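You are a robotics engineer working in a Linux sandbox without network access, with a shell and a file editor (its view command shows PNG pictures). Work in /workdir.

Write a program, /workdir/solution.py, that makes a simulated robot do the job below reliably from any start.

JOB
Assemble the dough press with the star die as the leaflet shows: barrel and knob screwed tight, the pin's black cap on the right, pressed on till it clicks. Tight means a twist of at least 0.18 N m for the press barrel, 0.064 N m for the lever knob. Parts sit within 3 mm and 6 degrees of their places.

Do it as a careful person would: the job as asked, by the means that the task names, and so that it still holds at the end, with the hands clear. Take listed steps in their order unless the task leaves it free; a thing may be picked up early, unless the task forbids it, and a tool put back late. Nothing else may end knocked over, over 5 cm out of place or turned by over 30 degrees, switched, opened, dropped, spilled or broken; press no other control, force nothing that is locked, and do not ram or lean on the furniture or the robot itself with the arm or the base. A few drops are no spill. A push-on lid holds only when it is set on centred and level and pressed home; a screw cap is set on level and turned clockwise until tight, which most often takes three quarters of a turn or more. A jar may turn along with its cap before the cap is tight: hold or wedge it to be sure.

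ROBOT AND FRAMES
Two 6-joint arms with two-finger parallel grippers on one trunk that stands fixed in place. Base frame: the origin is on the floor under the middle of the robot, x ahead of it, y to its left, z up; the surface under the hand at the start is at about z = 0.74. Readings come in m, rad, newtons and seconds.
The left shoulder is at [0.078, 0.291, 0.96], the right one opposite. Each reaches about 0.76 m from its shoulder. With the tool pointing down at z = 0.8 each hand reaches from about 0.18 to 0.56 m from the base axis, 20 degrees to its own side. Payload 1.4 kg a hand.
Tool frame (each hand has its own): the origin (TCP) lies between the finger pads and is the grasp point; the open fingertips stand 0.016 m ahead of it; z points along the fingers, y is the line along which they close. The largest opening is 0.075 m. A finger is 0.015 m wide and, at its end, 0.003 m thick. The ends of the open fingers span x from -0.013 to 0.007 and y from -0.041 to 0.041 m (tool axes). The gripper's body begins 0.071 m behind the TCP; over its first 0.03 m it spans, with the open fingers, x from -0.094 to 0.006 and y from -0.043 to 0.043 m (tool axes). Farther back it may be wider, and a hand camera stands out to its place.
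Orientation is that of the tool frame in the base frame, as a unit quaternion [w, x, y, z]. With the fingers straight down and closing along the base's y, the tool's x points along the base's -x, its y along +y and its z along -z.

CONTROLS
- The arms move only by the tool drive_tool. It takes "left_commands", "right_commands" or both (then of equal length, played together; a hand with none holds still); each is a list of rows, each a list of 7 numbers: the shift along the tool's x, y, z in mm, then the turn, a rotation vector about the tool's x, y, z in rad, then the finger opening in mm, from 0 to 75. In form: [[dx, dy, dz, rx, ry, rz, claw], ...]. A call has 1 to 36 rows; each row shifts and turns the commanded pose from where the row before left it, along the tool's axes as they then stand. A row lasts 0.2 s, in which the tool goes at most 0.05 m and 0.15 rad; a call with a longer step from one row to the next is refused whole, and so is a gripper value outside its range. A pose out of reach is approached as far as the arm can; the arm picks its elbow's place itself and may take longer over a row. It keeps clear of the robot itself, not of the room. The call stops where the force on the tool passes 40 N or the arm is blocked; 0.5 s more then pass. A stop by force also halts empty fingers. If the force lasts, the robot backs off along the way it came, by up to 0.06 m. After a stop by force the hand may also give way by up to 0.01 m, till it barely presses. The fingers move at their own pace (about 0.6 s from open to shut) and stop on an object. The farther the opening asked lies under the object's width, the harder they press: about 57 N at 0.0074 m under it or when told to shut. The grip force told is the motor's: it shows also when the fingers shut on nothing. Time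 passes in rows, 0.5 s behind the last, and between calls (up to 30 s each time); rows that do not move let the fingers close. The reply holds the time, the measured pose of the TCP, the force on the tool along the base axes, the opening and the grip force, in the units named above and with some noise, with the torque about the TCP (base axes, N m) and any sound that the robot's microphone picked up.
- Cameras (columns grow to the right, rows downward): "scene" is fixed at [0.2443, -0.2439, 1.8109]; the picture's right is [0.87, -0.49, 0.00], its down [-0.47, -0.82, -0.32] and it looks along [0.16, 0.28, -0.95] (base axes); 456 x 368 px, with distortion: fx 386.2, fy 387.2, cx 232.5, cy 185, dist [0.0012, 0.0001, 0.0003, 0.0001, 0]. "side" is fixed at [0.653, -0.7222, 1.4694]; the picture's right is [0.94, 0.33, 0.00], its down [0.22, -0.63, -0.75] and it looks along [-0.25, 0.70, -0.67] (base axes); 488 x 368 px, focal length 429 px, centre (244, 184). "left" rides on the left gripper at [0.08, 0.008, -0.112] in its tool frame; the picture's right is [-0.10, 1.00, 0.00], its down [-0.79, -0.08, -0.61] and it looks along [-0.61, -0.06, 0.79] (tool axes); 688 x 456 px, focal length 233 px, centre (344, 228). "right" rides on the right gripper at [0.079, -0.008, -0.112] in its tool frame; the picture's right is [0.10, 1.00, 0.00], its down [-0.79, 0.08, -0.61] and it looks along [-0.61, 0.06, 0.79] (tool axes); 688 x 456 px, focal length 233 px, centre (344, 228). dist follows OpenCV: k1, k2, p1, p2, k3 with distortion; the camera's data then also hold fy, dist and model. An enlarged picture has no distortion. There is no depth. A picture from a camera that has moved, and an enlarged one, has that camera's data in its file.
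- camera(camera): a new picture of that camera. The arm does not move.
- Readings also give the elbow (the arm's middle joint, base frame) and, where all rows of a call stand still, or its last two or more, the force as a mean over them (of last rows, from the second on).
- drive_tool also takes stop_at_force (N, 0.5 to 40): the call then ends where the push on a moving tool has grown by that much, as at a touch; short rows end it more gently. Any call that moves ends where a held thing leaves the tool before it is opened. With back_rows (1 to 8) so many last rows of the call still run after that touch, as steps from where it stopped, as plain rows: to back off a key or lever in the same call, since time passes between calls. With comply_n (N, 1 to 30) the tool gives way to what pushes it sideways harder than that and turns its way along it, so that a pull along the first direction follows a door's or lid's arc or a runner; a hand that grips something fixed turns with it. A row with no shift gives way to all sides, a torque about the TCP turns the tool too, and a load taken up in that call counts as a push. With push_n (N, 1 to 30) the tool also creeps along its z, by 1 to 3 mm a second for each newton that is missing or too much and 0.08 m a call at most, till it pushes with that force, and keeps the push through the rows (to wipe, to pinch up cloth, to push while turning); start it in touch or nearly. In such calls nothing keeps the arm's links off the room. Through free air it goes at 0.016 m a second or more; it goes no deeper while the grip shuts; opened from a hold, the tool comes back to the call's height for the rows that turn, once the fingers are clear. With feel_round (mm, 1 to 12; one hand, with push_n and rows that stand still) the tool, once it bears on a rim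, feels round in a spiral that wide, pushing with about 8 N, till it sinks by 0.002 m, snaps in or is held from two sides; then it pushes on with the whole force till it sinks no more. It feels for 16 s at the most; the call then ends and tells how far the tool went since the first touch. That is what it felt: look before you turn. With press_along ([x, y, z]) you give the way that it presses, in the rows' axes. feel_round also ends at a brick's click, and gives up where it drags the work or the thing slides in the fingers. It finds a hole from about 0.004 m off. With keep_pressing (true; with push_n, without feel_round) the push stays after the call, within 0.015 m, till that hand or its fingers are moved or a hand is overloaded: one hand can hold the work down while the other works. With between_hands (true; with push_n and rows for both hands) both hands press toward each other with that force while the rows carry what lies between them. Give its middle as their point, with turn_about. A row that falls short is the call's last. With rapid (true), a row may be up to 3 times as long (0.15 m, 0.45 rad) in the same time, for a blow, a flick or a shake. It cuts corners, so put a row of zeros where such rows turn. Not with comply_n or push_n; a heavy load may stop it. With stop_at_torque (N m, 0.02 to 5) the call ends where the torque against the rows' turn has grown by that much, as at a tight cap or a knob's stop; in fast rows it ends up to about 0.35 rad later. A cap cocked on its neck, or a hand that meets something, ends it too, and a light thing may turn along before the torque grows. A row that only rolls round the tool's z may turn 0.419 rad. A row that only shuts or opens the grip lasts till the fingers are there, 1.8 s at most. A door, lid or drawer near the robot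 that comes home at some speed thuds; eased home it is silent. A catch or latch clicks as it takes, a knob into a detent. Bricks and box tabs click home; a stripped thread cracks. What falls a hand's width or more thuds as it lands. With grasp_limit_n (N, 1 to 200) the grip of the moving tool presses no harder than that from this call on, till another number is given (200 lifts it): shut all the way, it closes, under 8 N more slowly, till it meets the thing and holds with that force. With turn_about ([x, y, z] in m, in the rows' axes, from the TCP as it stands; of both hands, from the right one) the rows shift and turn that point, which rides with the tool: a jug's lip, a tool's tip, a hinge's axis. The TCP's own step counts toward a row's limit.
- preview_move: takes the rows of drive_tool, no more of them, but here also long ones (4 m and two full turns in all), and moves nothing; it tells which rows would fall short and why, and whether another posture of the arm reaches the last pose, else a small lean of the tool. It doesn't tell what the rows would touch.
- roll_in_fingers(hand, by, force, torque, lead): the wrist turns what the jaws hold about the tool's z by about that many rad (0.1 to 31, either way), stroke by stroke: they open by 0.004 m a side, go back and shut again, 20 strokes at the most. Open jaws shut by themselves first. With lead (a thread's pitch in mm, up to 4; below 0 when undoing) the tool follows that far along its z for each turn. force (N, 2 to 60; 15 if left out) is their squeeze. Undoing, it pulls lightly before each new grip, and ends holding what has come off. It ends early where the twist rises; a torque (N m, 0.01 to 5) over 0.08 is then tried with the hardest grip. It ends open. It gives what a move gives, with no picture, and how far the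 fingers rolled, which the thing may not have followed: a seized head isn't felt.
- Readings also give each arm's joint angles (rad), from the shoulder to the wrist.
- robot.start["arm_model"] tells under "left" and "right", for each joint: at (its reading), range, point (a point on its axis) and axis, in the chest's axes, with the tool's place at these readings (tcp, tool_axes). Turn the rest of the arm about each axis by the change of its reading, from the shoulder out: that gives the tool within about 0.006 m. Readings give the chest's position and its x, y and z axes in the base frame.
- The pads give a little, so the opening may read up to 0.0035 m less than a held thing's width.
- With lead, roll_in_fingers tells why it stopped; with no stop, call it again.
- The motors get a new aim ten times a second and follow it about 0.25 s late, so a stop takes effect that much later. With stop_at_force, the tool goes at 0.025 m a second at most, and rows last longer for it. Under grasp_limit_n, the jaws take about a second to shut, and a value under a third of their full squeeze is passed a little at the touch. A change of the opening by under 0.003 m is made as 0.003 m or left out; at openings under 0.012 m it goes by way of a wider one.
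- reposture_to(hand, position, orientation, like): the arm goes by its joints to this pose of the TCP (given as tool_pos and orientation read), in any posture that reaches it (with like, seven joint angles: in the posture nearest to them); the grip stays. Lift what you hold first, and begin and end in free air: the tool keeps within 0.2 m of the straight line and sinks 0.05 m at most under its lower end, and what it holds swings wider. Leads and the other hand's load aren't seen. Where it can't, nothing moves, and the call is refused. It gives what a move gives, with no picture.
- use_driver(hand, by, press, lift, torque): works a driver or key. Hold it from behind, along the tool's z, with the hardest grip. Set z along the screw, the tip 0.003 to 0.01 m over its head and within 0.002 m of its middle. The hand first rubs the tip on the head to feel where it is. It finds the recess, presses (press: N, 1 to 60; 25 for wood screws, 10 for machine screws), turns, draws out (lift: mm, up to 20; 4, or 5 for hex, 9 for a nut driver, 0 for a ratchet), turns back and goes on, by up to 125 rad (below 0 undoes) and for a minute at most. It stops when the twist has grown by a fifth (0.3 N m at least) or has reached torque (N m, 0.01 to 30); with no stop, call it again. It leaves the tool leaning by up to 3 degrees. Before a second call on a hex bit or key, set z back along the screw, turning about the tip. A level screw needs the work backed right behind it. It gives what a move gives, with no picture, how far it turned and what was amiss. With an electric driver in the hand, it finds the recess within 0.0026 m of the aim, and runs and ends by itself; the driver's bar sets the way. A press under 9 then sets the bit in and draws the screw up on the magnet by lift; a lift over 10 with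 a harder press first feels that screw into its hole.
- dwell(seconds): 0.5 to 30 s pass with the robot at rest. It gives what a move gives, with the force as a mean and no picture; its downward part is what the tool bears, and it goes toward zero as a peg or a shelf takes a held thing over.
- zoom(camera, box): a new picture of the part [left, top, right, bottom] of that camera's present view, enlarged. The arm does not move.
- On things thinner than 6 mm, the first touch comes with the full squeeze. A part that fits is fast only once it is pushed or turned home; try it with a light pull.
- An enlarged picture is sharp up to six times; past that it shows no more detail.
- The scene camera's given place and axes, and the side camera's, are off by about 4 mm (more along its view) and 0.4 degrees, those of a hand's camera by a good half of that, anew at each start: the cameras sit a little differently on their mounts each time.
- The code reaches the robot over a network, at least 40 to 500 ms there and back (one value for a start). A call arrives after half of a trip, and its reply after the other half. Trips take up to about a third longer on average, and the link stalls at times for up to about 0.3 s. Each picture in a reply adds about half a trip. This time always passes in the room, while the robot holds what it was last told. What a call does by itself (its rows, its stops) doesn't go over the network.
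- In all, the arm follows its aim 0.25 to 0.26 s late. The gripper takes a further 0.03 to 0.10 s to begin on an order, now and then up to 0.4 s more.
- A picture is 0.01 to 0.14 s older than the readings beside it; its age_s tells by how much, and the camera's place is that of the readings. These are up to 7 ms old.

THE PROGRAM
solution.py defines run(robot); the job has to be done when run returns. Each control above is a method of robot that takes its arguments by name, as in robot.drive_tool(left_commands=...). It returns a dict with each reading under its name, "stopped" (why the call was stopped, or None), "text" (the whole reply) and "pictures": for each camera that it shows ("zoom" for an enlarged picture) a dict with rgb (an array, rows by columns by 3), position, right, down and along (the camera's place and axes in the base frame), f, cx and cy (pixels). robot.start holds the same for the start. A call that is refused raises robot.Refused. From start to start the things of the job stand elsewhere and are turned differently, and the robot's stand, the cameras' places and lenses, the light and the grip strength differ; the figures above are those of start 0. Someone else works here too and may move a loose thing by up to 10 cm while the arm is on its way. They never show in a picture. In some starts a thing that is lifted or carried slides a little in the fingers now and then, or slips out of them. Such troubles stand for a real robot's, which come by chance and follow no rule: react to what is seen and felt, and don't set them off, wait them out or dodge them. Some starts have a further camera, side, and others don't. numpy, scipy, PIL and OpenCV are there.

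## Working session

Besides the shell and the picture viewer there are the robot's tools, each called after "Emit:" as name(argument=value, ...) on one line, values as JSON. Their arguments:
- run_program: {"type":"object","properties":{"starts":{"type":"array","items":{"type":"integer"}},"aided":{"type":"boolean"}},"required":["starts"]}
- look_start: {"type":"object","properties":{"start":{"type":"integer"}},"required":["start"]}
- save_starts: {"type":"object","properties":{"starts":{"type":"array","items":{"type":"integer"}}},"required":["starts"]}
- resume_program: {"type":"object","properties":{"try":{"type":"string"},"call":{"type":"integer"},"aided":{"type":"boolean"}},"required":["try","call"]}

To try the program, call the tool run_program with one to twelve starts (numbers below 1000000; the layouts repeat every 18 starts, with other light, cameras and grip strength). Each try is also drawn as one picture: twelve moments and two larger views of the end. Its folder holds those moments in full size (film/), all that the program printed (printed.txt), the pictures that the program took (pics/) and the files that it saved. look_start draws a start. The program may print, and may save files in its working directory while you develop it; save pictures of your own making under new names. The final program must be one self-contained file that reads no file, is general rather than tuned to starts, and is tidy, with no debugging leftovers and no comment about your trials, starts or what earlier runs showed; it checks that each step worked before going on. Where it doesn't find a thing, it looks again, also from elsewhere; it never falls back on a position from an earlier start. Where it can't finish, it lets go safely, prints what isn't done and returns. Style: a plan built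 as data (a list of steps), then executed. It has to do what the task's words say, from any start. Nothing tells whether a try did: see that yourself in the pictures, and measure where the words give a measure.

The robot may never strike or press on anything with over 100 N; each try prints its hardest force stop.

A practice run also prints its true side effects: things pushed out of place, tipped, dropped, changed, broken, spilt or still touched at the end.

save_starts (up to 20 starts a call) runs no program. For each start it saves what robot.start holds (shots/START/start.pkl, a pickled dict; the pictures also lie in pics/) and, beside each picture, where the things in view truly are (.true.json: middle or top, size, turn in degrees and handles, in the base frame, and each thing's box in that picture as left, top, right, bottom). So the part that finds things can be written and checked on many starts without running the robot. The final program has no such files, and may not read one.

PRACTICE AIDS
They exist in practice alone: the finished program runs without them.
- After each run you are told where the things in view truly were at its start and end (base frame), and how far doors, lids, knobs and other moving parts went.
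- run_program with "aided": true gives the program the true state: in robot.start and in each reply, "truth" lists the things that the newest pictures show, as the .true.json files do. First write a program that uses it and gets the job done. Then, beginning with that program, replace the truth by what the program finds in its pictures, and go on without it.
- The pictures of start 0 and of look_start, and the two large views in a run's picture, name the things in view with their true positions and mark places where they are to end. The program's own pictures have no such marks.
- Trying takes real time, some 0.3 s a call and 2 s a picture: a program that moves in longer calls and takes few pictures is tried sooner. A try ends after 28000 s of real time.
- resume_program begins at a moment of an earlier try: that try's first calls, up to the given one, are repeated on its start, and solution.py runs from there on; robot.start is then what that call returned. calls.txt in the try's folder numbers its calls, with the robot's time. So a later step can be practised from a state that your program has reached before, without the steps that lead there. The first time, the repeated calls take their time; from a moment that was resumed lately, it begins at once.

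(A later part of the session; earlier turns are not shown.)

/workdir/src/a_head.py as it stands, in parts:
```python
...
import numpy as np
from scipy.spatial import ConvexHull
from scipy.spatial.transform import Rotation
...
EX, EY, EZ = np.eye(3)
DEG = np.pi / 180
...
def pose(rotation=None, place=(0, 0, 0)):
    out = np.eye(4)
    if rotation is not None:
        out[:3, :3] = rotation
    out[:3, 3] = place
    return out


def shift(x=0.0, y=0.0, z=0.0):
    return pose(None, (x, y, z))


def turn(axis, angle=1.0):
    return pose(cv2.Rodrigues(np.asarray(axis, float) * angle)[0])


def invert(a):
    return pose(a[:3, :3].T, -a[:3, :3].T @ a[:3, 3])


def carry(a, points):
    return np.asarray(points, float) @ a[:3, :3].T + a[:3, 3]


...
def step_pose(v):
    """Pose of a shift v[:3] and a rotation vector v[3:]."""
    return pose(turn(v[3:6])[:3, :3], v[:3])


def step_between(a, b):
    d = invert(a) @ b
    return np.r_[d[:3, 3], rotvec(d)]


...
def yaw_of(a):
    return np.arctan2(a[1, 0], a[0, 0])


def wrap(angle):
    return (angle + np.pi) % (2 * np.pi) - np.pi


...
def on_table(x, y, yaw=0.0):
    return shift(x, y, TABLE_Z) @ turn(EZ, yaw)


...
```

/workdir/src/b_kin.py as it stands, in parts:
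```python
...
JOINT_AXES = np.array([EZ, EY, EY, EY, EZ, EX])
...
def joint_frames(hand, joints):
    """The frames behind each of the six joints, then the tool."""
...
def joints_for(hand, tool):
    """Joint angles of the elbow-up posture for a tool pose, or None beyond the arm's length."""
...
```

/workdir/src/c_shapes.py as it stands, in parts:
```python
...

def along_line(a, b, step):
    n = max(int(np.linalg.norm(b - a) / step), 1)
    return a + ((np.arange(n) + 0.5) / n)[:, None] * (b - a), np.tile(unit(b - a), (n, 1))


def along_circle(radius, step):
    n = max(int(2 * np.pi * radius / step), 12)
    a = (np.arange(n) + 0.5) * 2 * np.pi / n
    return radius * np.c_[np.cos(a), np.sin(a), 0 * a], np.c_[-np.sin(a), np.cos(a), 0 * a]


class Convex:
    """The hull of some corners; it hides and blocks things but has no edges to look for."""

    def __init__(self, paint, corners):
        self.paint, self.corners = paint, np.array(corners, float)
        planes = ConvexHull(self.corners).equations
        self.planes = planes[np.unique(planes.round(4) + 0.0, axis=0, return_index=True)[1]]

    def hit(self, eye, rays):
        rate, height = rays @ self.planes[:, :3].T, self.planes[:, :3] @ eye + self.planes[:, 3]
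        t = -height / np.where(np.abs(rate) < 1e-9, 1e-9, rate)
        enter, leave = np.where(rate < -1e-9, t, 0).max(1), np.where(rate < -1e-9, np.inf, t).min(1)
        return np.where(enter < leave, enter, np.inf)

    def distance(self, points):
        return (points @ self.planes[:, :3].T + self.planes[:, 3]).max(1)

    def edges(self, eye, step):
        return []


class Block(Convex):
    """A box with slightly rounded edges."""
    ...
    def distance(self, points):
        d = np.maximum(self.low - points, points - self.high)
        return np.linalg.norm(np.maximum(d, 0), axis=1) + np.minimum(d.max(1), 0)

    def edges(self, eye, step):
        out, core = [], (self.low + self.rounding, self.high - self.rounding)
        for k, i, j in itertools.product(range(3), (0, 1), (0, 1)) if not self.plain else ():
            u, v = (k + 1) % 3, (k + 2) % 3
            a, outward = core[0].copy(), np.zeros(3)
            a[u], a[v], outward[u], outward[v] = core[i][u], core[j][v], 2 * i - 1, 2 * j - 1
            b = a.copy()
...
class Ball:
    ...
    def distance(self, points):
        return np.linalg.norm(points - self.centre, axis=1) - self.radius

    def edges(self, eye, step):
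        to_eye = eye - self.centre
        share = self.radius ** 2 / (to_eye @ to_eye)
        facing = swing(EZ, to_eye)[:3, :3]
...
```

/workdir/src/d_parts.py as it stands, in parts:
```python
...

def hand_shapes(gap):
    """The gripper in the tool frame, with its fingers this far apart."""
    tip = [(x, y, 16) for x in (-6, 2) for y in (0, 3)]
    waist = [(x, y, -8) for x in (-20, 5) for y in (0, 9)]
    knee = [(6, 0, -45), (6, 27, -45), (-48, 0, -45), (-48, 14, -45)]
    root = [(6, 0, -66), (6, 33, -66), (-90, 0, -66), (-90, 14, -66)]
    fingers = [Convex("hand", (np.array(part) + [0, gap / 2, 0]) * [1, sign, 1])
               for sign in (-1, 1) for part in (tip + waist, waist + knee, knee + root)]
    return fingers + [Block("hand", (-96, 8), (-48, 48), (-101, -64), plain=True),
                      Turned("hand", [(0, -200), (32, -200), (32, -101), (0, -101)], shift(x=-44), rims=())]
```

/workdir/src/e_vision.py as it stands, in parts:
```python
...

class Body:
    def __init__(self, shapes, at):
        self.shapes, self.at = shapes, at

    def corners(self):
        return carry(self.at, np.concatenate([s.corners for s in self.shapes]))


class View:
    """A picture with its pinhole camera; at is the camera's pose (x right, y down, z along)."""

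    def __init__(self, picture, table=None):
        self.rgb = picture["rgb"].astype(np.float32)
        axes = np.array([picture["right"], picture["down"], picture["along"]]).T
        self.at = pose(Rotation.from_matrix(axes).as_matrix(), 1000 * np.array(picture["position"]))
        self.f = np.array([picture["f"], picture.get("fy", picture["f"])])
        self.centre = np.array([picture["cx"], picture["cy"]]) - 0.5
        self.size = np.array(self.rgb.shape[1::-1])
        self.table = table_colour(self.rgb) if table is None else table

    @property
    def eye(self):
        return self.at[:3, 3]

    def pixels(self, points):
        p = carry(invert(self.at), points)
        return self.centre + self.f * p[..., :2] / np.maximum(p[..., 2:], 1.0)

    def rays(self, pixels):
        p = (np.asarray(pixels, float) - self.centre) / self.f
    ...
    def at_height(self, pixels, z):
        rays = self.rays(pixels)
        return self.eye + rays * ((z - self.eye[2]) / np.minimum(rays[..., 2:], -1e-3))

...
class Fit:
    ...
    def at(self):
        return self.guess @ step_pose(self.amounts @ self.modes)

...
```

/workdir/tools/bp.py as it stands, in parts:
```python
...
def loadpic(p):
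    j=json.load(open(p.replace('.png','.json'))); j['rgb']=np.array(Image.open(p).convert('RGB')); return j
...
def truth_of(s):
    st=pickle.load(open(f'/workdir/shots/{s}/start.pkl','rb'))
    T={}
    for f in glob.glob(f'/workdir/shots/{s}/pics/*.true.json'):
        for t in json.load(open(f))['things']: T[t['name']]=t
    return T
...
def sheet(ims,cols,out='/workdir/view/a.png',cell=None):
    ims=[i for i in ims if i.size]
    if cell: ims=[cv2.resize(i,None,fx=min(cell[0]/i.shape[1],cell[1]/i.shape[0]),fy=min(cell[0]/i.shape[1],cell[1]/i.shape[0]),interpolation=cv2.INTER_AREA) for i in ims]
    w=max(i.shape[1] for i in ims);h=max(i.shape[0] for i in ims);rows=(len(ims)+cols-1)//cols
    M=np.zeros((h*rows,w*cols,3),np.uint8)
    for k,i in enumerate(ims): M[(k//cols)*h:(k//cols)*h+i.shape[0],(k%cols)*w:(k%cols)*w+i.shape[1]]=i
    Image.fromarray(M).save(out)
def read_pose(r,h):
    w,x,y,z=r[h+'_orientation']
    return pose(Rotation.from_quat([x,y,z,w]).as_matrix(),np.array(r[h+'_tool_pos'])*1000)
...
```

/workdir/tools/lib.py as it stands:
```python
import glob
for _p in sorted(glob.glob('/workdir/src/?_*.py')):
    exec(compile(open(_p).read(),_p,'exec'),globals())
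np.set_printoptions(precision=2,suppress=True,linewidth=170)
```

View /workdir/view/a.png

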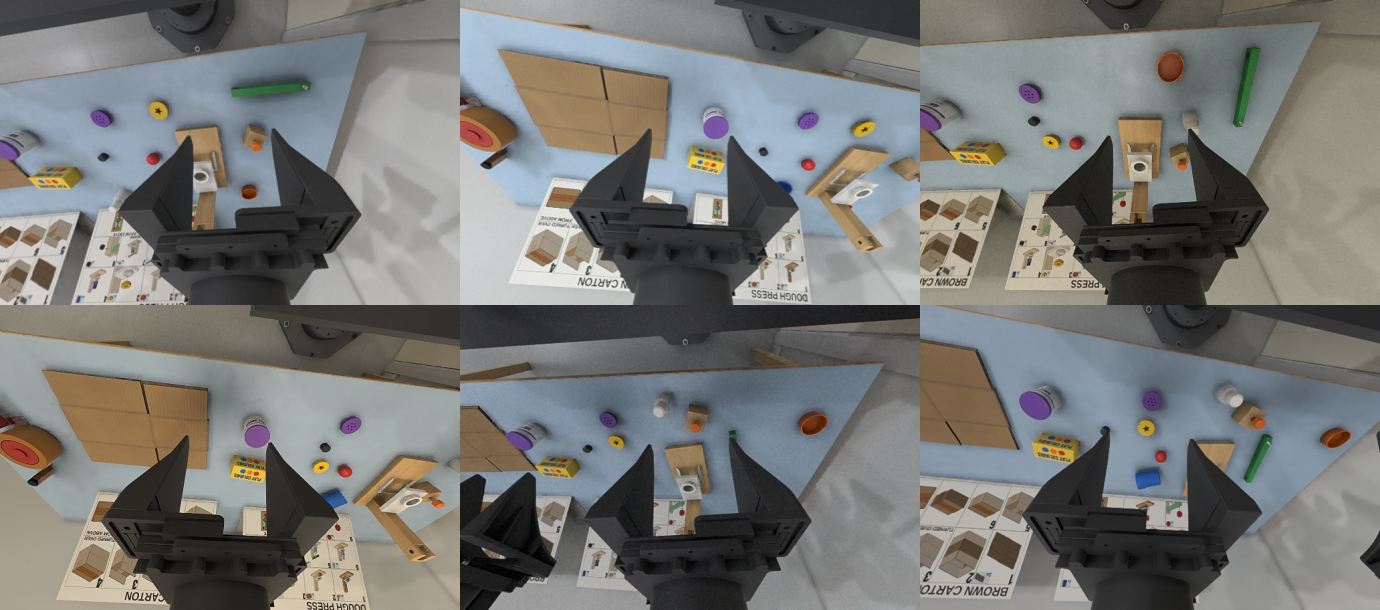

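```bash
cd /workdir/tools && python3 - <<'E'
from bp import *
for s in (0,2,6):
    T=truth_of(s)
    for n,t in T.items():
        if not any(k in n for k in ('press st','press b','press p','press l','pin','die','knob','dish')): print(s,n,{k:v for k,v in t.items() if k not in('name','box','handles')})
# stiffness
for run in ('006_start4','006_start13'):
    D=pickle.load(open(f'../runs/{run}/data.pkl','rb')); X=[];Y=[]
    for tag,Q,goal,r in D:
        q=joints_for('left',read_pose(r,'left')); F=joint_frames('left',q); p=F[6][:3,3]
        J=np.array([np.r_[np.cross(f[:3,:3]@a,p-f[:3,3])/1000,f[:3,:3]@a] for f,a in zip(F,JOINT_AXES)]).T
        X.append(q-goal); Y.append(J.T@np.r_[r['left_force'],r['left_torque']])
    X=np.array(X);Y=np.array(Y)
    print(run,[ (round(np.polyfit(X[:,j],Y[:,j],1)[0],1),round(np.corrcoef(X[:,j],Y[:,j])[0,1],2)) for j in range(6)])
v=View(loadpic('../shots/0/pics/000_scene.png'))
print(v.at_height(np.array([[62,148],[235,368],[150,260],[0,205]]),955))
print(pickle.load(open('../shots/0/start.pkl','rb'))['pictures']['left'].keys())
print({k:v for k,v in pickle.load(open('../shots/0/start.pkl','rb'))['pictures']['left'].items() if k!='rgb'})
E
```

```text
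0 salt dough tub {'centre': [0.358, -0.38, 0.771], 'size': [0.056, 0.056, 0.063], 'yaw': -78.0, 'tilt': 0, 'foot_top_z': [0.74, 0.803]}
0 brown carton left bottom flap {'centre': [0.323, -0.565, 0.748], 'moves': 'turns', 'axis': [0.0, -1.0, 0.03], 'pivot': [0.359, -0.565, 0.748], 'now': 0.0, 'shut_open': [90.0, 0.0]}
0 brown carton front bottom flap {'centre': [0.319, -0.595, 0.742], 'moves': 'turns', 'axis': [0.0, 1.0, 0.0], 'pivot': [0.355, -0.595, 0.742], 'now': 0.0, 'shut_open': [90.0, 0.0]}
0 brown carton left wall {'centre': [0.403, -0.565, 0.748], 'moves': 'turns', 'axis': [-1.0, 0.0, 0.0], 'pivot': [0.403, -0.635, 0.749], 'now': 2.0, 'shut_open': [90.0, 0.0]}
0 play colour box {'centre': [0.483, -0.375, 0.765], 'size': [0.095, 0.045, 0.05], 'yaw': -97.0, 'tilt': 0, 'foot_top_z': [0.74, 0.79]}
0 brown carton {'centre': [0.403, -0.595, 0.742], 'size': [0.2, 0.096, 0.004], 'yaw': -90.0, 'tilt': 0, 'foot_top_z': [0.74, 0.743]}
2 salt dough tub {'centre': [0.408, -0.43, 0.771], 'size': [0.056, 0.056, 0.063], 'yaw': -78.0, 'tilt': 0, 'foot_top_z': [0.74, 0.803]}
2 door lever {'centre': [0.138, 0.472, 1.021], 'moves': 'turns', 'axis': [0.0, -1.0, 0.0], 'pivot': [0.178, 0.452, 1.02], 'now': -0.0, 'shut_open': [0.0, 40.0]}
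2 play colour box {'centre': [0.533, -0.425, 0.765], 'size': [0.095, 0.045, 0.05], 'yaw': -97.0, 'tilt': 0, 'foot_top_z': [0.74, 0.79]}
6 salt dough tub {'centre': [0.408, -0.43, 0.771], 'size': [0.056, 0.056, 0.063], 'yaw': -78.0, 'tilt': 0, 'foot_top_z': [0.74, 0.803]}
6 brown carton left bottom flap {'centre': [0.373, -0.615, 0.748], 'moves': 'turns', 'axis': [0.0, -1.0, 0.03], 'pivot': [0.409, -0.615, 0.748], 'now': 0.0, 'shut_open': [90.0, 0.0]}
6 door lever {'centre': [0.138, 0.472, 1.021], 'moves': 'turns', 'axis': [0.0, -1.0, 0.0], 'pivot': [0.178, 0.452, 1.02], 'now': -0.0, 'shut_open': [0.0, 40.0]}
6 brown carton front bottom flap {'centre': [0.369, -0.645, 0.742], 'moves': 'turns', 'axis': [0.0, 1.0, 0.0], 'pivot': [0.405, -0.645, 0.742], 'now': 0.0, 'shut_open': [90.0, 0.0]}
6 brown carton left wall {'centre': [0.453, -0.615, 0.748], 'moves': 'turns', 'axis': [-1.0, 0.0, 0.0], 'pivot': [0.453, -0.685, 0.749], 'now': 2.0, 'shut_open': [90.0, 0.0]}
6 play colour box {'centre': [0.533, -0.425, 0.765], 'size': [0.095, 0.045, 0.05], 'yaw': -97.0, 'tilt': 0, 'foot_top_z': [0.74, 0.79]}
006_start4 [(np.float64(11.9), np.float64(0.32)), (np.float64(-18.4), np.float64(-0.66)), (np.float64(40.5), np.float64(0.81)), (np.float64(-23.9), np.float64(-0.66)), (np.float64(-3.7), np.float64(-0.26)), (np.float64(4.8), np.float64(0.71))]
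006_start13 [(np.float64(7.9), np.float64(0.21)), (np.float64(-7.6), np.float64(-0.33)), (np.float64(30.5), np.float64(0.66)), (np.float64(-26.7), np.float64(-0.72)), (np.float64(-2.4), np.float64(-0.16)), (np.float64(3.3), np.float64(0.52))]
[[  74.37  290.55  955.  ]
 [ 200.15 -334.41  955.  ]
 [ 143.92  -55.65  955.  ]
 [-102.26  226.71  955.  ]]
dict_keys(['position', 'right', 'down', 'along', 'f', 'cx', 'cy', 'age_s', 'rgb'])
{'position': array([0.21, 0.17, 1.11]), 'right': array([ 0.1 ,  0.99, -0.01]), 'down': array([ 0.78, -0.08,  0.62]), 'along': array([ 0.61, -0.07, -0.79]), 'f': 233.0, 'cx': 344.0, 'cy': 228.0, 'age_s': 0.026}
```

```bash
cd /workdir/tools && python3 - <<'E'
from bp import *
ims=[]
for s in (0,6):
  for cam in ('scene','side'):
    v=View(loadpic(f'../shots/{s}/pics/000_{cam}.png'))
    im=cv2.resize(v.rgb,None,fx=1.4,fy=1.4,interpolation=cv2.INTER_CUBIC).clip(0,255).astype(np.uint8)
    for x,c in ((0,(255,0,0)),(60,(0,255,0)),(120,(0,255,255))):
        P=v.pixels(np.array([[x,y,955] for y in range(-400,401,50)]))
        for p in P: cv2.circle(im,tuple((p*1.4).astype(int)),2,c,-1)
    ims.append(im)
sheet(ims,2)
E
```

```text
(no output)
```

View /workdir/view/a.png

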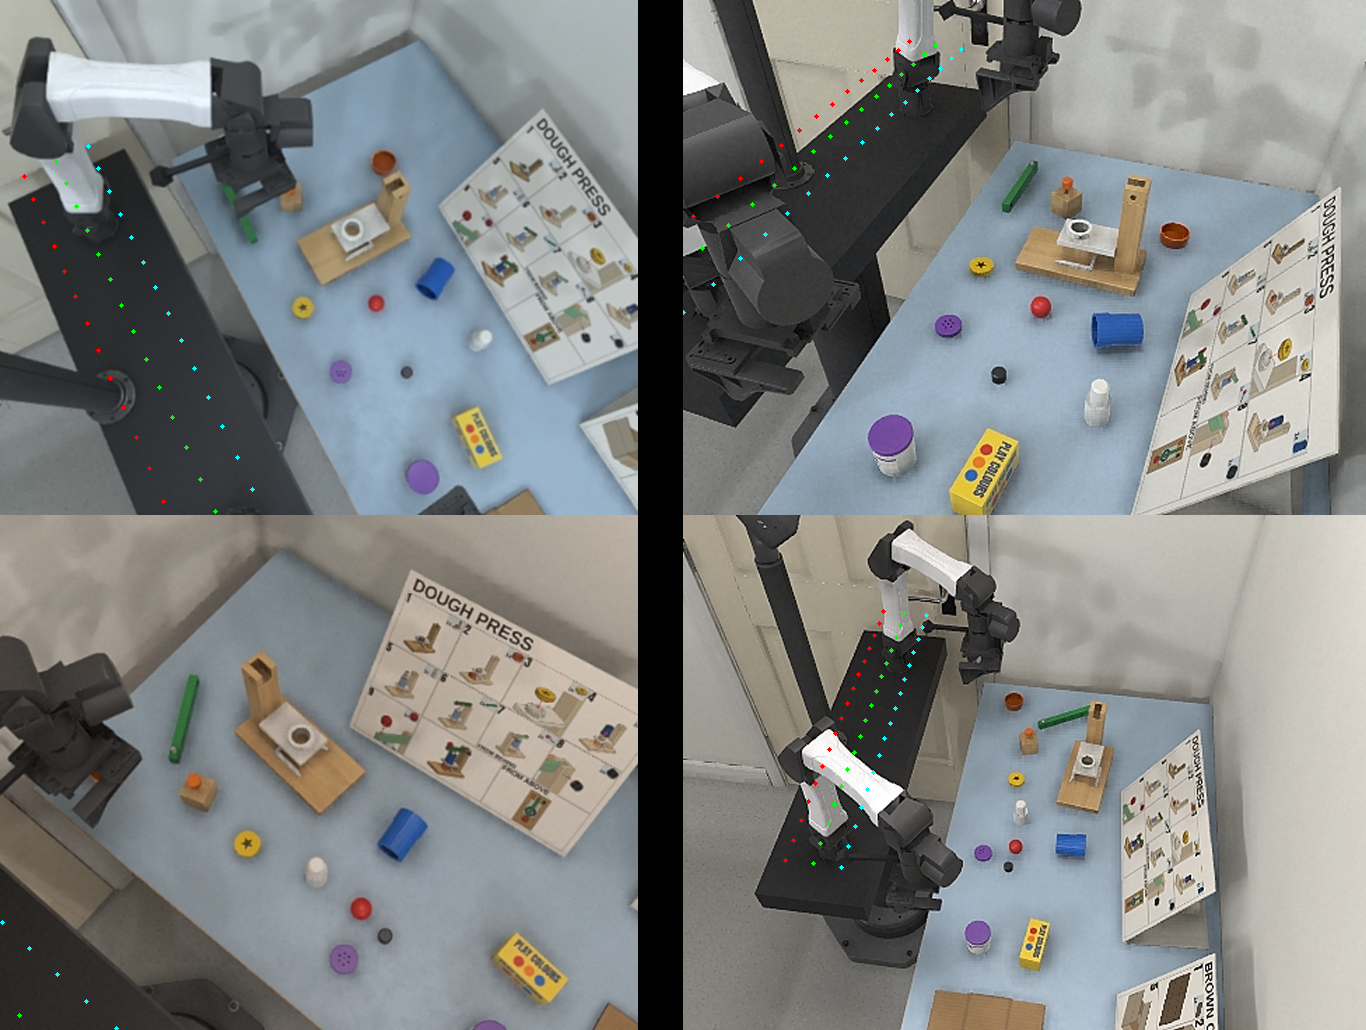

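```bash
cd /workdir/tools && python3 t8.py 2>&1 | cut -c1-220; cat t7.py
```

```text
base 430 [1.29 0.98 0.59 0.19 0.25 0.21] [2.58 2.02 1.58 0.44 0.57 0.44]
wide 731 [1.39 1.2  1.08 0.27 0.33 0.22] [3.5  2.81 2.95 0.88 0.84 0.51]
base+wide 427 [1.29 0.98 0.59 0.19 0.25 0.21] [2.58 2.05 1.59 0.44 0.57 0.44]
base+sag 310 [1.08 0.73 0.5  0.21 0.2  0.2 ] [2.8  2.   1.39 0.59 0.69 0.42]
wide+sag 456 [1.34 0.96 0.54 0.21 0.23 0.2 ] [4.37 2.94 1.63 0.61 0.59 0.45]
base+wide+sag 307 [1.08 0.73 0.5  0.21 0.2  0.2 ] [2.81 2.   1.4  0.57 0.69 0.42]
005_start0 left [ 0.3  0.8 -0.3  4.1 -0.6  1.5] [-1.2 -1.4  1.2 -0.   0.2  0. ] [-0.5 14.2 -1.7  0.   0.  -0. ] [-0.06  0.03  0.26 -0.04  0.2 ] [-0.9  0.5 -0.5 -1.   0.5  0.2]
005_start0 right [ 1.3 -0.8 -0.3  0.2 -1.4 -3.4] [ 0.3  0.2 -4.1  0.1 -0.2 -0. ] [-4.8  1.9 -2.3  0.  -0.   0. ] [ 0.05  0.11 -0.02 -0.26 -0.3 ] [-2.5  0.5  0.1 -0.2 -2.  -0.1]
005_start11 left [-0.3 -1.  -0.  -2.6 -1.4 -0.9] [ 0.2  0.4  1.7 -0.2  0.  -0. ] [-8.2 -8.6  0.5  0.   0.  -0. ] [0.05 0.04 0.18 0.3  0.12] [-0.7 -0.1 -0.5 -0.6 -1.  -0.1]
005_start11 right [-0.1 -0.2 -0.5 -0.3  1.  -1.2] [-1.  -1.4  0.4  0.1 -0.  -0. ] [-3.6 -0.6  0.2  0.  -0.  -0. ] [ 0.04  0.1   0.21  0.11 -0.13] [-2.   0.4  0.1  0.3 -1.3  0.1]
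005_start5 left [-0.2 -0.8  0.1 -0.5  0.  -2.3] [ 1.1  0.7 -1.8 -0.1  0.2 -0. ] [-3.9 -2.3 -2.5  0.   0.  -0. ] [-0.01  0.01  0.54  0.26  0.2 ] [-0.4  0.8 -0.6 -0.3  0.1  0.1]
005_start5 right [ 1.1  1.3 -1.7 -0.5 -1.7 -1. ] [ 0.9  2.2 -0.7 -0.1  0.1 -0. ] [-1.1 -2.1  2.9  0.  -0.   0. ] [-0.01  0.19  0.21 -2.34 -0.03] [-2.4  0.3  0.5  1.  -2.8 -0.1]
base+wide+sag+gain 255 [0.96 0.64 0.44 0.18 0.19 0.2 ] [2.62 1.83 1.05 0.59 0.58 0.59]
base+gain 272 [0.98 0.7  0.5  0.18 0.19 0.2 ] [2.59 2.   1.21 0.57 0.58 0.59]
wide+gain 355 [1.01 0.88 0.55 0.25 0.21 0.22] [3.31 3.16 1.31 0.81 0.59 0.62]
from bp import *
out=[]
for run in ['005_start0','005_start11','005_start5']:
    d=pickle.load(open(f'/workdir/runs/{run}/data.pkl','rb'))
    S=truthT({t['name']:t for t in d['start']['truth']}['press stand'])
    for e in d['D']:
        v=View(e['pic']); T=read_pose(e['r'],e['h']); h=e['h']
        hand=Body(hand_shapes(e['r'][h+'_finger_gap']*1000),T)
        f=Fit([v],Body(SHAPES['stand'],S),freedom(6,3,invert(S)@T),[hand])
        true=S@invert(f.at)@T; q=joints_for(h,T); dq=joints_for(h,true)-q
        e6=step_between(T,true); w=np.r_[T[:3,:3]@e6[:3],T[:3,:3]@e6[3:]]
        print(run[4:],h[0],round(f.support,2),'q',np.round(q,1),'dq',np.round(dq/DEG,1),'tool',np.round(v6(e6),1),'w',np.round(w[:3],1))
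        out.append((run,h,T,true,S))
pickle.dump(out,open('err.pkl','wb'))
```

```bash
cd /workdir/tools && cat > t9.py <<'E'
from bp import *
err=pickle.load(open('err.pkl','rb')); ims=[]
k=0
for run in ['005_start0','005_start11','005_start5']:
    d=pickle.load(open(f'/workdir/runs/{run}/data.pkl','rb'))
    for e in d['D']:
        true=err[k][3]; k+=1
        for cam in ('side',):
            if cam in e and len(ims)<9:
                v=View(e[cam]); im=np.clip(255*(v.rgb/255)**0.6,0,255).astype(np.uint8).copy()
                for s in hand_shapes(e['r']['left_finger_gap']*1000)[:7]:
                    P=v.pixels(carry(true,s.corners)); cv2.polylines(im,[cv2.convexHull(np.rint(P).astype(np.int32))],True,(255,255,0),1,cv2.LINE_AA)
                p=v.pixels(carry(true,[80,8,-112])); cv2.circle(im,tuple(p.astype(int)),4,(255,0,0),1)
                ims.append(im)
sheet(ims,3)
E
python3 t9.py
```

```text
(no output)
```

View /workdir/view/a.png

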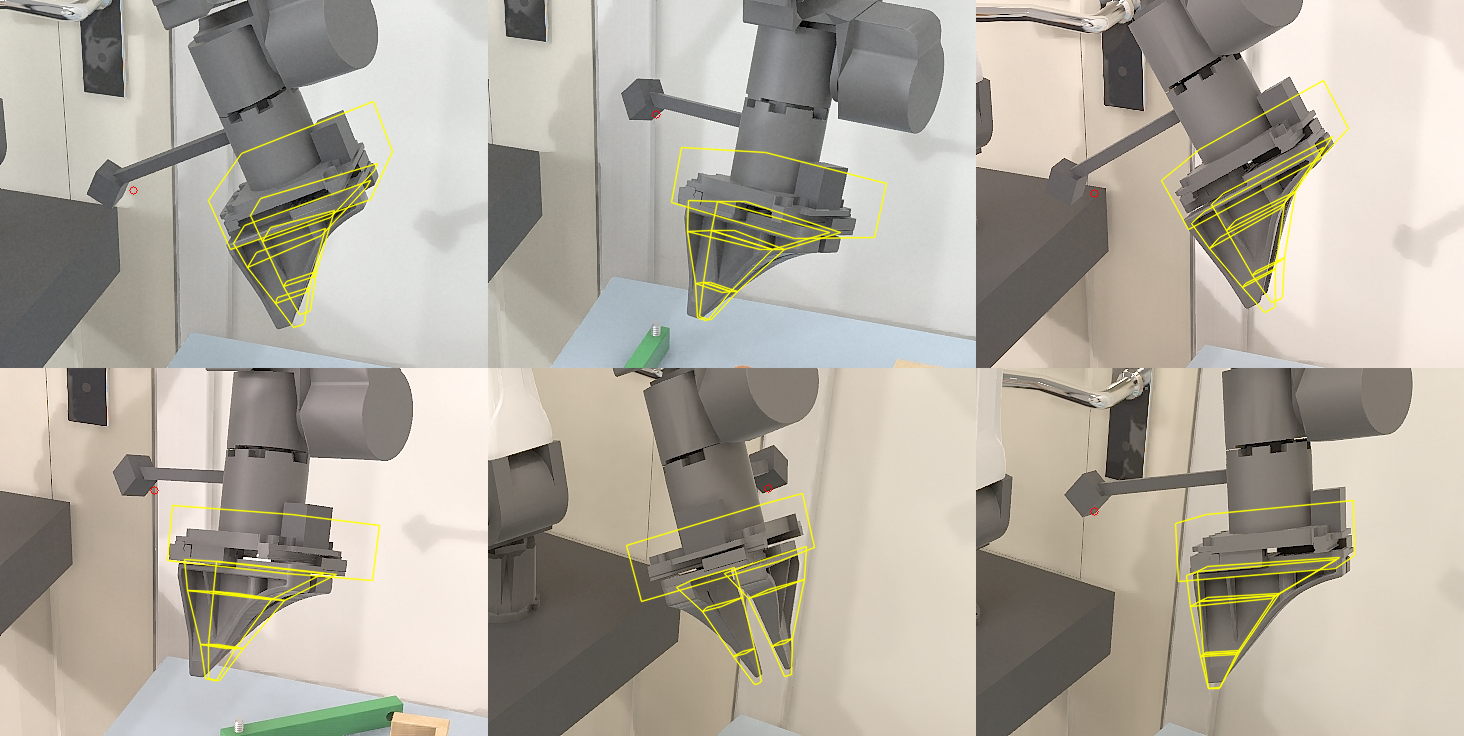

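```bash
cd /workdir && python3 - <<'E'
import re
p='src/a_head.py'; s=open(p).read()
s=s.replace('''def invert(a):''','''def turns(axis, angles):
    """A stack of turns about one unit axis."""
    angles, cross = np.asarray(angles, float)[..., None, None], np.zeros((4, 4))
    cross[:3, :3] = np.cross(np.eye(3), axis)
    return np.eye(4) + np.sin(angles) * cross + (1 - np.cos(angles)) * cross @ cross


def invert(a):''')
s=s.replace('''    return np.asarray(points, float) @ a[:3, :3].T + a[:3, 3]
''','''    points = np.asarray(points, float)
    return points @ np.swapaxes(a[..., :3, :3], -1, -2) + (a[:, None, :3, 3] if a.ndim > 2 else a[:3, 3])
''')
open(p,'w').write(s)
E
cat > src/b_kin.py <<'E'


# ---------------------------------------------------------------- arm kinematics

SIDES = {"left": 1, "right": -1}
JOINT_LOW = np.array([-2.55, -1.536, -1.536, -1.536, -1.536, -2.059])
JOINT_HIGH = np.array([2.55, 2.059, 1.483, 1.536, 1.536, 2.059])
JOINT_AXES = np.array([EZ, EY, EY, EY, EZ, EX])
LINKS = np.array([[60, 0, 960], [20, 0, 0], [0, 0, 264], [245, 0, 60], [74, 0, 0], [0, 0, 0]], float)
WRIST_TO_TOOL = pose([[0, 0, 1], [0, 1, 0], [-1, 0, 0]], (166.3, 0, -44.0))


def joint_frames(hand, joints):
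    """The frames behind each of the six joints, then the tool; joints may be a stack."""
    frames, frame = [], shift(y=300 * SIDES[hand])
    for link, axis, angle in zip(LINKS, JOINT_AXES, np.transpose(joints)):
        frame = frame @ shift(*link) @ turns(axis, angle)
        frames.append(frame)
    return frames + [frame @ WRIST_TO_TOOL]


def tool_at(hand, joints):
    return joint_frames(hand, joints)[-1]


def joints_for(hand, tool):
    """Joint angles of the elbow-up posture for a tool pose or a stack of them; nan beyond the arm's length."""
    wrist = tool @ invert(WRIST_TO_TOOL)
    x, y, z = (wrist[..., :3, 3] - [60, 300 * SIDES[hand], 960]).T
    base = np.arctan2(y, x)
    r = turns(EZ, -base) @ wrist
    pitch, roll = np.arctan2(-r[..., 2, 0], r[..., 0, 0]), np.arctan2(-r[..., 1, 2], r[..., 1, 1])
    yaw = np.arcsin(np.clip(r[..., 1, 0], -1, 1))
    out, up = np.hypot(x, y) - 20 - 74 * np.cos(pitch), z + 74 * np.sin(pitch)
    upper, fore, span = 264.0, np.hypot(245, 60), np.hypot(out, up)
    with np.errstate(invalid="ignore"):
        shoulder = np.arctan2(out, up) - np.arccos((upper ** 2 + span ** 2 - fore ** 2) / (2 * upper * span))
        elbow = np.arccos((span ** 2 - upper ** 2 - fore ** 2) / (2 * upper * fore)) - np.arctan2(245, 60)
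    return np.stack([base, shoulder, elbow, wrap(pitch - shoulder - elbow), yaw, roll], -1)


def joint_room(joints):
    """How far the nearest joint is from its end; a nearly straight elbow or folded wrist counts as near its end."""
    rooms = np.minimum(joints - JOINT_LOW, JOINT_HIGH - joints).min(-1)
    rooms = np.minimum(rooms, np.minimum(0.5 * (joints[..., 2] + 1.1), 1.35 - np.abs(joints[..., 4])))
    return np.nan_to_num(rooms, nan=-1.0)


def jacobian(hand, joints, point):
    """Speed of a point that rides with the tool (m) and the tool's turning, for each joint's speed."""
    axes = [(frame[:3, :3] @ axis, frame[:3, 3]) for frame, axis in zip(joint_frames(hand, joints), JOINT_AXES)]
    return np.array([np.r_[np.cross(axis, point - origin) / 1000, axis] for axis, origin in axes]).T
E
cd tools && python3 - <<'E'
from bp import *
q=np.random.default_rng(0).uniform(-.8,.8,(5,6)); T=tool_at('left',q); print(np.abs(joints_for('left',T)-q).max(), joint_room(q), joints_for('left',T[0])-q[0], carry(T,np.zeros((2,3))).shape, turn(EZ,0.3)-turns(EZ,0.3))
for s in range(18):
    st=pickle.load(open(f'/workdir/shots/{s}/start.pkl','rb')); v=View(st['pictures']['scene'])
    print(s,v.eye.round(),v.at[:3,2].round(2),v.f.round(),v.size,st['left_tool_pos'],st['right_tool_pos'], st['pictures']['left']['f'])
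E
```

```text
3.141592653589794 [0.18 0.58 0.73 0.17 0.69] [-3.14  0.06  0.02  0.53 -1.   -3.14] (5, 2, 3) [[0. 0. 0. 0.]
 [0. 0. 0. 0.]
 [0. 0. 0. 0.]
 [0. 0. 0. 0.]]
0 [ 244. -244. 1811.] [ 0.16  0.28 -0.95] [386. 387.] [456 368] [0.2913, 0.1618, 0.9968] [0.2773, -0.4434, 0.9935] 233.0
1 [ 266. -224. 1792.] [ 0.21  0.19 -0.96] [429. 430.] [456 368] [0.2977, 0.1493, 0.9977] [0.2619, -0.4609, 0.9946] 233.0
2 [ 605.  166. 1833.] [-0.15 -0.21 -0.97] [429. 430.] [456 368] [0.2528, 0.1005, 1.0197] [0.3013, -0.1405, 0.9966] 233.0
3 [ 243. -277. 1791.] [ 0.21  0.31 -0.93] [426. 427.] [456 368] [0.326, 0.2229, 0.9974] [0.281, -0.4374, 0.9947] 233.0
4 [ 101.   98. 2149.] [ 0.25 -0.02 -0.97] [503. 504.] [456 368] [0.2795, 0.1807, 0.9966] [0.2624, -0.0764, 0.9977] 233.0
5 [ 151. -239. 1823.] [ 0.3   0.21 -0.93] [486. 487.] [456 368] [0.3062, 0.1304, 0.9968] [0.2731, -0.4481, 0.9923] 233.0
6 [ 236. -270. 1791.] [ 0.32  0.25 -0.91] [476. 478.] [456 368] [0.2841, 0.1773, 0.9969] [0.2721, -0.4531, 0.9959] 233.0
7 [ 207. -116. 1824.] [ 0.12  0.12 -0.99] [377. 378.] [456 368] [0.3102, 0.2457, 0.9956] [0.2854, -0.424, 0.9931] 233.0
8 [  81.   20. 1842.] [ 0.27 -0.02 -0.96] [478. 479.] [456 368] [0.2818, 0.1772, 0.9954] [0.3083, -0.1281, 0.9968] 233.0
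9 [ 522.  377. 1781.] [-0.08 -0.34 -0.94] [445. 446.] [456 368] [0.2534, 0.0963, 0.997] [0.2923, -0.1597, 0.9973] 233.0
10 [  30. -351. 2092.] [ 0.33  0.26 -0.91] [503. 504.] [456 368] [0.3083, 0.1244, 0.9969] [0.264, -0.4634, 0.9954] 233.0
11 [ 268. -243. 1800.] [ 0.19  0.29 -0.94] [445. 446.] [456 368] [0.3054, 0.1317, 0.9962] [0.2659, -0.4569, 0.9943] 233.0
12 [ 164. -208. 1801.] [ 0.28  0.2  -0.94] [416. 418.] [456 368] [0.2916, 0.1654, 0.9975] [0.2767, -0.4392, 0.9962] 233.0
13 [ 382. -165. 1862.] [ 0.11  0.13 -0.99] [415. 416.] [456 368] [0.2995, 0.1394, 1.0187] [0.294, -0.1557, 0.9972] 233.0
14 [ 157.  -13. 1823.] [ 0.2  -0.06 -0.98] [401. 402.] [456 368] [0.3292, 0.216, 0.9975] [0.2893, -0.4249, 0.9952] 233.0
15 [ 651. -243. 2143.] [-0.15  0.17 -0.98] [503. 504.] [456 368] [0.306, 0.1355, 0.9962] [0.2579, -0.0923, 1.0245] 233.0
16 [ 243. -137. 1804.] [ 0.25  0.15 -0.96] [498. 500.] [456 368] [0.3112, 0.1246, 0.9977] [0.2683, -0.453, 1.0191] 233.0
17 [ 264.  258. 1821.] [ 0.18 -0.25 -0.95] [441. 442.] [456 368] [0.2823, 0.18, 0.9958] [0.2591, -0.089, 0.9959] 233.0
```

```bash
cd /workdir && python3 - <<'E'
p='src/c_shapes.py'; s=open(p).read()
s=s.replace('''class Convex:
''','''def points_as_balls(points, radius=0.0):
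    return np.c_[points, np.full(len(points), radius)]


class Convex:
''')
s=s.replace('''        return np.linalg.norm(np.maximum(d, 0), axis=1) + np.minimum(d.max(1), 0)

    def edges(self, eye, step):
        out, core''','''        return np.linalg.norm(np.maximum(d, 0), axis=1) + np.minimum(d.max(1), 0)

    def balls(self):
        sides = [(a, b) for a, b in itertools.combinations(self.corners, 2) if (a != b).sum() == 1]
        return points_as_balls(np.concatenate([self.corners] + [along_line(a, b, 14)[0] for a, b in sides]))

    def edges(self, eye, step):
        out, core''')
s=s.replace('''    def edges(self, eye, step):
        o, out = carry''','''    def balls(self):
        heights = np.linspace(*self.z, 2 + int((self.z[1] - self.z[0]) / 20))
        return points_as_balls(carry(self.frame, np.concatenate([along_circle(self.radius, 12)[0] + z * EZ for z in heights])))

    def edges(self, eye, step):
        o, out = carry''')
s=s.replace('''        return np.linalg.norm(points - self.centre, axis=1) - self.radius
''','''        return np.linalg.norm(points - self.centre, axis=1) - self.radius

    def balls(self):
        return points_as_balls([self.centre], self.radius)
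''')
s+='''

class Body:
    """Shapes at a pose."""

    def __init__(self, shapes, at):
        self.shapes, self.at = shapes, at

    def corners(self):
        return carry(self.at, np.concatenate([shape.corners for shape in self.shapes]))

    def balls(self):
        return carry_balls(self.at, np.concatenate([shape.balls() for shape in self.shapes]))

    def gaps(self, balls):
        """The free space between each ball and the body, as far as it is small."""
        points, out = carry(invert(self.at), balls[:, :3]), np.full(len(balls), ROOMY)
        for shape in self.shapes:
            reach = balls[:, 3:] + ROOMY
            near = np.flatnonzero(((points > shape.corners.min(0) - reach) & (points < shape.corners.max(0) + reach)).all(1))
            if len(near):
                out[near] = np.minimum(out[near], shape.distance(points[near]) - balls[near, 3])
        return out


def carry_balls(at, balls):
    centres = carry(at, balls[:, :3])
    return np.concatenate([centres, np.broadcast_to(balls[:, 3:], centres.shape[:-1] + (1,))], -1)
'''
s=s.replace('''def along_line(a, b, step):''','''ROOMY = 25.0


def along_line(a, b, step):''',1)
open(p,'w').write(s)
p='src/e_vision.py'; s=open(p).read()
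a=s.index('class Body:'); b=s.index('class View:')
s=s[:a]+s[b:]
open(p,'w').write(s)
p='src/d_parts.py'; s=open(p).read()
a=s.index('def hand_shapes(gap):')
s=s[:a]+'''# Sections of a finger: z, its x from and to, and its thickness at these two edges.
FINGER = np.array([(16, -6, 2, 3, 3), (-8, -20, 5, 7, 9), (-45, -48, 6, 14, 27), (-66, -90, 6, 14, 33)], float)
HAND_BALLS = np.array([(x, y, -80, 18) for x in (-82, -57, -32, -7) for y in (-34, -11, 11, 34)]
                      + [(-75, y, -95, 22) for y in (-14, 14)] + [(-44, 0, z, 38) for z in (-110, -140, -170)]
                      + [(x, 0, -122, 14) for x in (5, 25, 45, 65)] + [(88, 0, -123, 27)], float)


def finger_section(z):
    low, high, thin, thick = [np.interp(-z, -FINGER[:, 0], column) for column in FINGER[:, 1:].T]
    return np.array([(low, 0, z), (high, 0, z), (high, thick, z), (low, thin, z)])


def finger_skin():
    points = []
    for z in (16, 10, 4, -3, -11, -21, -33, -45, -56, -66):
        corners = finger_section(z)
        for a, b in zip(corners, np.roll(corners, -1, 0)):
            points += list(np.linspace(a, b, 1 + int(np.linalg.norm(b - a) / (11 - z / 8)), endpoint=False))
    return np.array(points)


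FINGER_SKIN = finger_skin()


def hand_balls(gap):
    """Balls that cover the hand, in the tool frame, with its fingers this far apart."""
    skin = np.c_[FINGER_SKIN + [0, gap / 2, 0], np.clip(-FINGER_SKIN[:, 2] / 20, 0, 3)]
    return np.r_[skin, skin * [1, -1, 1, 1], HAND_BALLS]


def hand_shapes(gap):
    """The hand as far as it hides things from its own camera."""
    pieces = [np.r_[finger_section(a), finger_section(b)] + [0, gap / 2, 0] for a, b in zip(FINGER[:, 0], FINGER[1:, 0])]
    return ([Convex("hand", piece * [1, sign, 1]) for sign in (-1, 1) for piece in pieces]
            + [Block("hand", (-96, 8), (-48, 48), (-101, -64), plain=True)])


def link_balls(frames):
    """Balls that cover the links, for a stack of joint frames."""
    local = [(1, [(0, 0, z, 48) for z in (130, 200, 264)]), (2, [(x, 0, 55, 50) for x in (50, 115, 180, 245)]),
             (3, [(40, 0, 40, 48), (74, 0, 65, 48), (74, 0, 0, 45)])]
    return np.concatenate([carry_balls(frames[i], np.array(balls, float)) for i, balls in local], -2)


# The robot's own plate and pole, and the wall with its door on the left.
ROOM = Body([Block("hand", (-60, 145), (-410, 410), (840, 897)), Block("hand", (-35, 35), (-35, 35), (897, 1500)),
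             Block("white", (-400, 1000), (480, 600), (0, 1800)), Block("white", (-400, 220), (435, 600), (980, 1060))],
            np.eye(4))
'''
open(p,'w').write(s)
E
cat > src/f_arms.py <<'E'


# ---------------------------------------------------------------- where the hands truly are

def root(covariance):
    """Rows whose sum, each taken a normally distributed number of times, has this covariance."""
    return np.linalg.cholesky(covariance).T


def spread(shifts, turns_in_degrees):
    return np.diag(np.r_[np.broadcast_to(shifts, 3), np.broadcast_to(turns_in_degrees, 3) * DEG] ** 2)


class Calibration:
    """A Kalman filter for what the readings miss, fed by views of the stand.

    For each arm it holds the joints' offsets and gains, the foot's place and the camera's mount; then the stand's place.
    """
    ARM_SPREAD = np.r_[np.array([1, 1, 1, 2.5, 2, 2.5]) * DEG, [0.012] * 6, 6, 6, 3, 2.2, 2.2, 2.2, [0.25 * DEG] * 3]
    TYPICAL_JOINTS = np.array([0, 0.7, -0.2, 0.8, 0, 0])
    SLICES = {"left": slice(0, 21), "right": slice(21, 42)}

    def __init__(self):
        self.state = np.zeros(45)
        self.covariance = np.diag(np.r_[self.ARM_SPREAD, self.ARM_SPREAD, 0, 0, 0] ** 2)

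    def frames(self, hand, joints, state=None):
        own = (self.state if state is None else state)[self.SLICES[hand]]
        true_joints = joints + own[:6] + own[6:12] * (joints - self.TYPICAL_JOINTS)
        return [shift(*own[12:15]) @ frame for frame in joint_frames(hand, true_joints)]

    def joints(self, hand, tool):
        """What the joints read when the tool truly is at this pose."""
        own = self.state[self.SLICES[hand]]
        return (joints_for(hand, shift(*-own[12:15]) @ tool) - own[:6] + own[6:12] * self.TYPICAL_JOINTS) / (1 + own[6:12])

    def camera(self, arm, state=None):
        own = (self.state if state is None else state)[self.SLICES[arm.hand]]
        return self.frames(arm.hand, arm.joints, state)[-1] @ arm.mount @ step_pose(own[15:21])

    def set_stand(self, at, doubt):
        self.state[42:] = at[0, 3], at[1, 3], yaw_of(at)
        self.covariance[42:], self.covariance[:, 42:] = 0, 0
        self.doubt_stand(doubt)

    def doubt_stand(self, doubt):
        self.covariance[42:, 42:] += np.diag([doubt, doubt, doubt / 100]) ** 2

    def stand(self, state=None):
        return on_table(*(self.state if state is None else state)[42:])

    def rates(self, sight):
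        """How a pose in a camera's frame, given as a function of the state, changes with the state."""
        base = sight(self.state)
        return np.array([step_between(base, sight(self.state + step)) for step in 1e-4 * np.eye(45)]).T * 1e4

    def doubt(self, sight):
        rates = self.rates(sight)
        return rates @ self.covariance @ rates.T + spread(0.7, 0.2)

    def learn(self, sight, seen, remaining):
        """Takes in a seen pose, whose covariance after the fit is remaining."""
        rates, doubt, before = self.rates(sight), self.doubt(sight), self.state
        gain = self.covariance @ rates.T @ np.linalg.inv(doubt)
        for _ in range(3):
            self.state = before + gain @ (step_between(sight(self.state), seen) + rates @ (self.state - before))
        self.covariance = self.covariance - gain @ (doubt - remaining) @ gain.T


# ---------------------------------------------------------------- the arms

OPEN = 75.0
# Rocking all joints in this pattern frees them from their friction and hardly shifts the tool.
ROCKING = np.array([1, 1, -1, 1.5, -1.5, 1.5])


def reading_pose(reply, hand):
    w, x, y, z = reply[hand + "_orientation"]
    return pose(Rotation.from_quat([x, y, z, w]).as_matrix(), 1000 * np.array(reply[hand + "_tool_pos"]))


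class Arm:
    """An arm's readings, the joint angles it was last told (aim), and the part that it holds, in the tool frame."""

    def __init__(self, hand, start, calibration):
        self.hand, self.calibration = hand, calibration
        self.read(start)
        self.aim, self.claw, self.part, self.load = self.joints, OPEN, None, None
        self.mount = invert(reading_pose(start, hand)) @ View(start["pictures"][hand]).at

    def read(self, reply):
        self.joints = joints_for(self.hand, reading_pose(reply, self.hand))
        self.gap = 1000 * reply[self.hand + "_finger_gap"]
        self.force, self.torque = np.array(reply[self.hand + "_force"]), np.array(reply[self.hand + "_torque"])

    @property
    def tool(self):
        return self.calibration.frames(self.hand, self.joints)[-1]

    @property
    def goal(self):
        return self.calibration.frames(self.hand, self.aim)[-1]

    def joints_for(self, tool):
        return self.calibration.joints(self.hand, tool)

    def balls(self, joints, gap=None, load=None):
        """For a stack of postures, the balls that cover the arm, its hand and a load."""
        frames = self.calibration.frames(self.hand, np.atleast_2d(joints))
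        carried = hand_balls(max(self.gap, self.claw) if gap is None else gap)
        carried = carried if load is None else np.r_[carried, load.balls()]
        return np.concatenate([carry_balls(frames[-1], carried), link_balls(frames)], 1)

    def gaps(self, balls):
        """The free space between each ball and this arm."""
        own = self.balls(self.joints, load=self.load)[0]
        own = np.r_[own[own[:, 3] > 5], own[own[:, 3] <= 5][::5] + [0, 0, 0, 5]]
        out, reach = np.full(len(balls), ROOMY), balls[:, 3:] + 50 + ROOMY
        near = np.flatnonzero(((balls[:, :3] > own[:, :3].min(0) - reach) & (balls[:, :3] < own[:, :3].max(0) + reach)).all(1))
        if len(near):
            out[near] = np.minimum((cdist(balls[near, :3], own[:, :3]) - own[:, 3]).min(1) - balls[near, 3], ROOMY)
        return out

    def line(self, tool, pace=10.0, start=None, about=(0, 0, 0)):
        """Postures, one a row, that take a point of the tool straight to its place at that pose, pace mm a row."""
        a, b = (self.goal if start is None else start) @ shift(*about), tool @ shift(*about)
        step = step_between(a, b)
        count = int(max(np.linalg.norm(step[:3]), 250 * np.linalg.norm(step[3:])) / pace) + 1
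        return self.joints_for(np.array([a @ step_pose(step * (i + 1) / count) for i in range(count)]) @ invert(shift(*about)))

    def rows(self, path, claw):
        tools = tool_at(self.hand, np.r_[[self.aim], path])
        return [[*map(float, step_between(a, b)), float(claw)] for a, b in zip(tools, tools[1:])]


def rocked(path, size, fade=False):
    """A path with a rocking laid over it that ends in its last posture."""
    count = len(path)
    sizes = size * (1 - np.arange(count) / count if fade else np.ones(count)) * (-1) ** np.arange(count)
    return np.r_[path + sizes[:, None] * ROCKING, path[-1:]]


def eased(hand, postures, pace):
    """Postures, one a row, that lead through the given ones with a soft start and stop, at most pace mm a row."""
    fine = np.concatenate([postures[:1]] + [np.linspace(a, b, 13)[1:] for a, b in zip(postures, postures[1:])])
    tools = tool_at(hand, fine)
    steps = np.array([step_between(a, b) for a, b in zip(tools, tools[1:])])
    lengths = np.maximum(np.linalg.norm(steps[:, :3], axis=1), 330 * np.linalg.norm(steps[:, 3:], axis=1))
    way = np.r_[0, np.cumsum(lengths + 1e-6)]
    speeds = np.ones(int(way[-1] / pace) + 2)
    speeds[[0, -1]] = 0.5
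    marks = np.cumsum(speeds) / speeds.sum() * way[-1]
    return np.stack([np.interp(marks, way, column) for column in fine.T], 1)
E
sed -i 's/^from scipy.spatial import ConvexHull$/from scipy.spatial import ConvexHull\nfrom scipy.spatial.distance import cdist/' src/a_head.py
cd tools && python3 - <<'E'
from bp import *
q=np.array([0,.7,-.2,.8,0,0])+np.random.default_rng(0).uniform(-.4,.4,(5,6)); T=tool_at('left',q); print(np.abs(joints_for('left',T)-q).max(), len(hand_balls(75)))
E
```

```text
1.1102230246251565e-15 200
```

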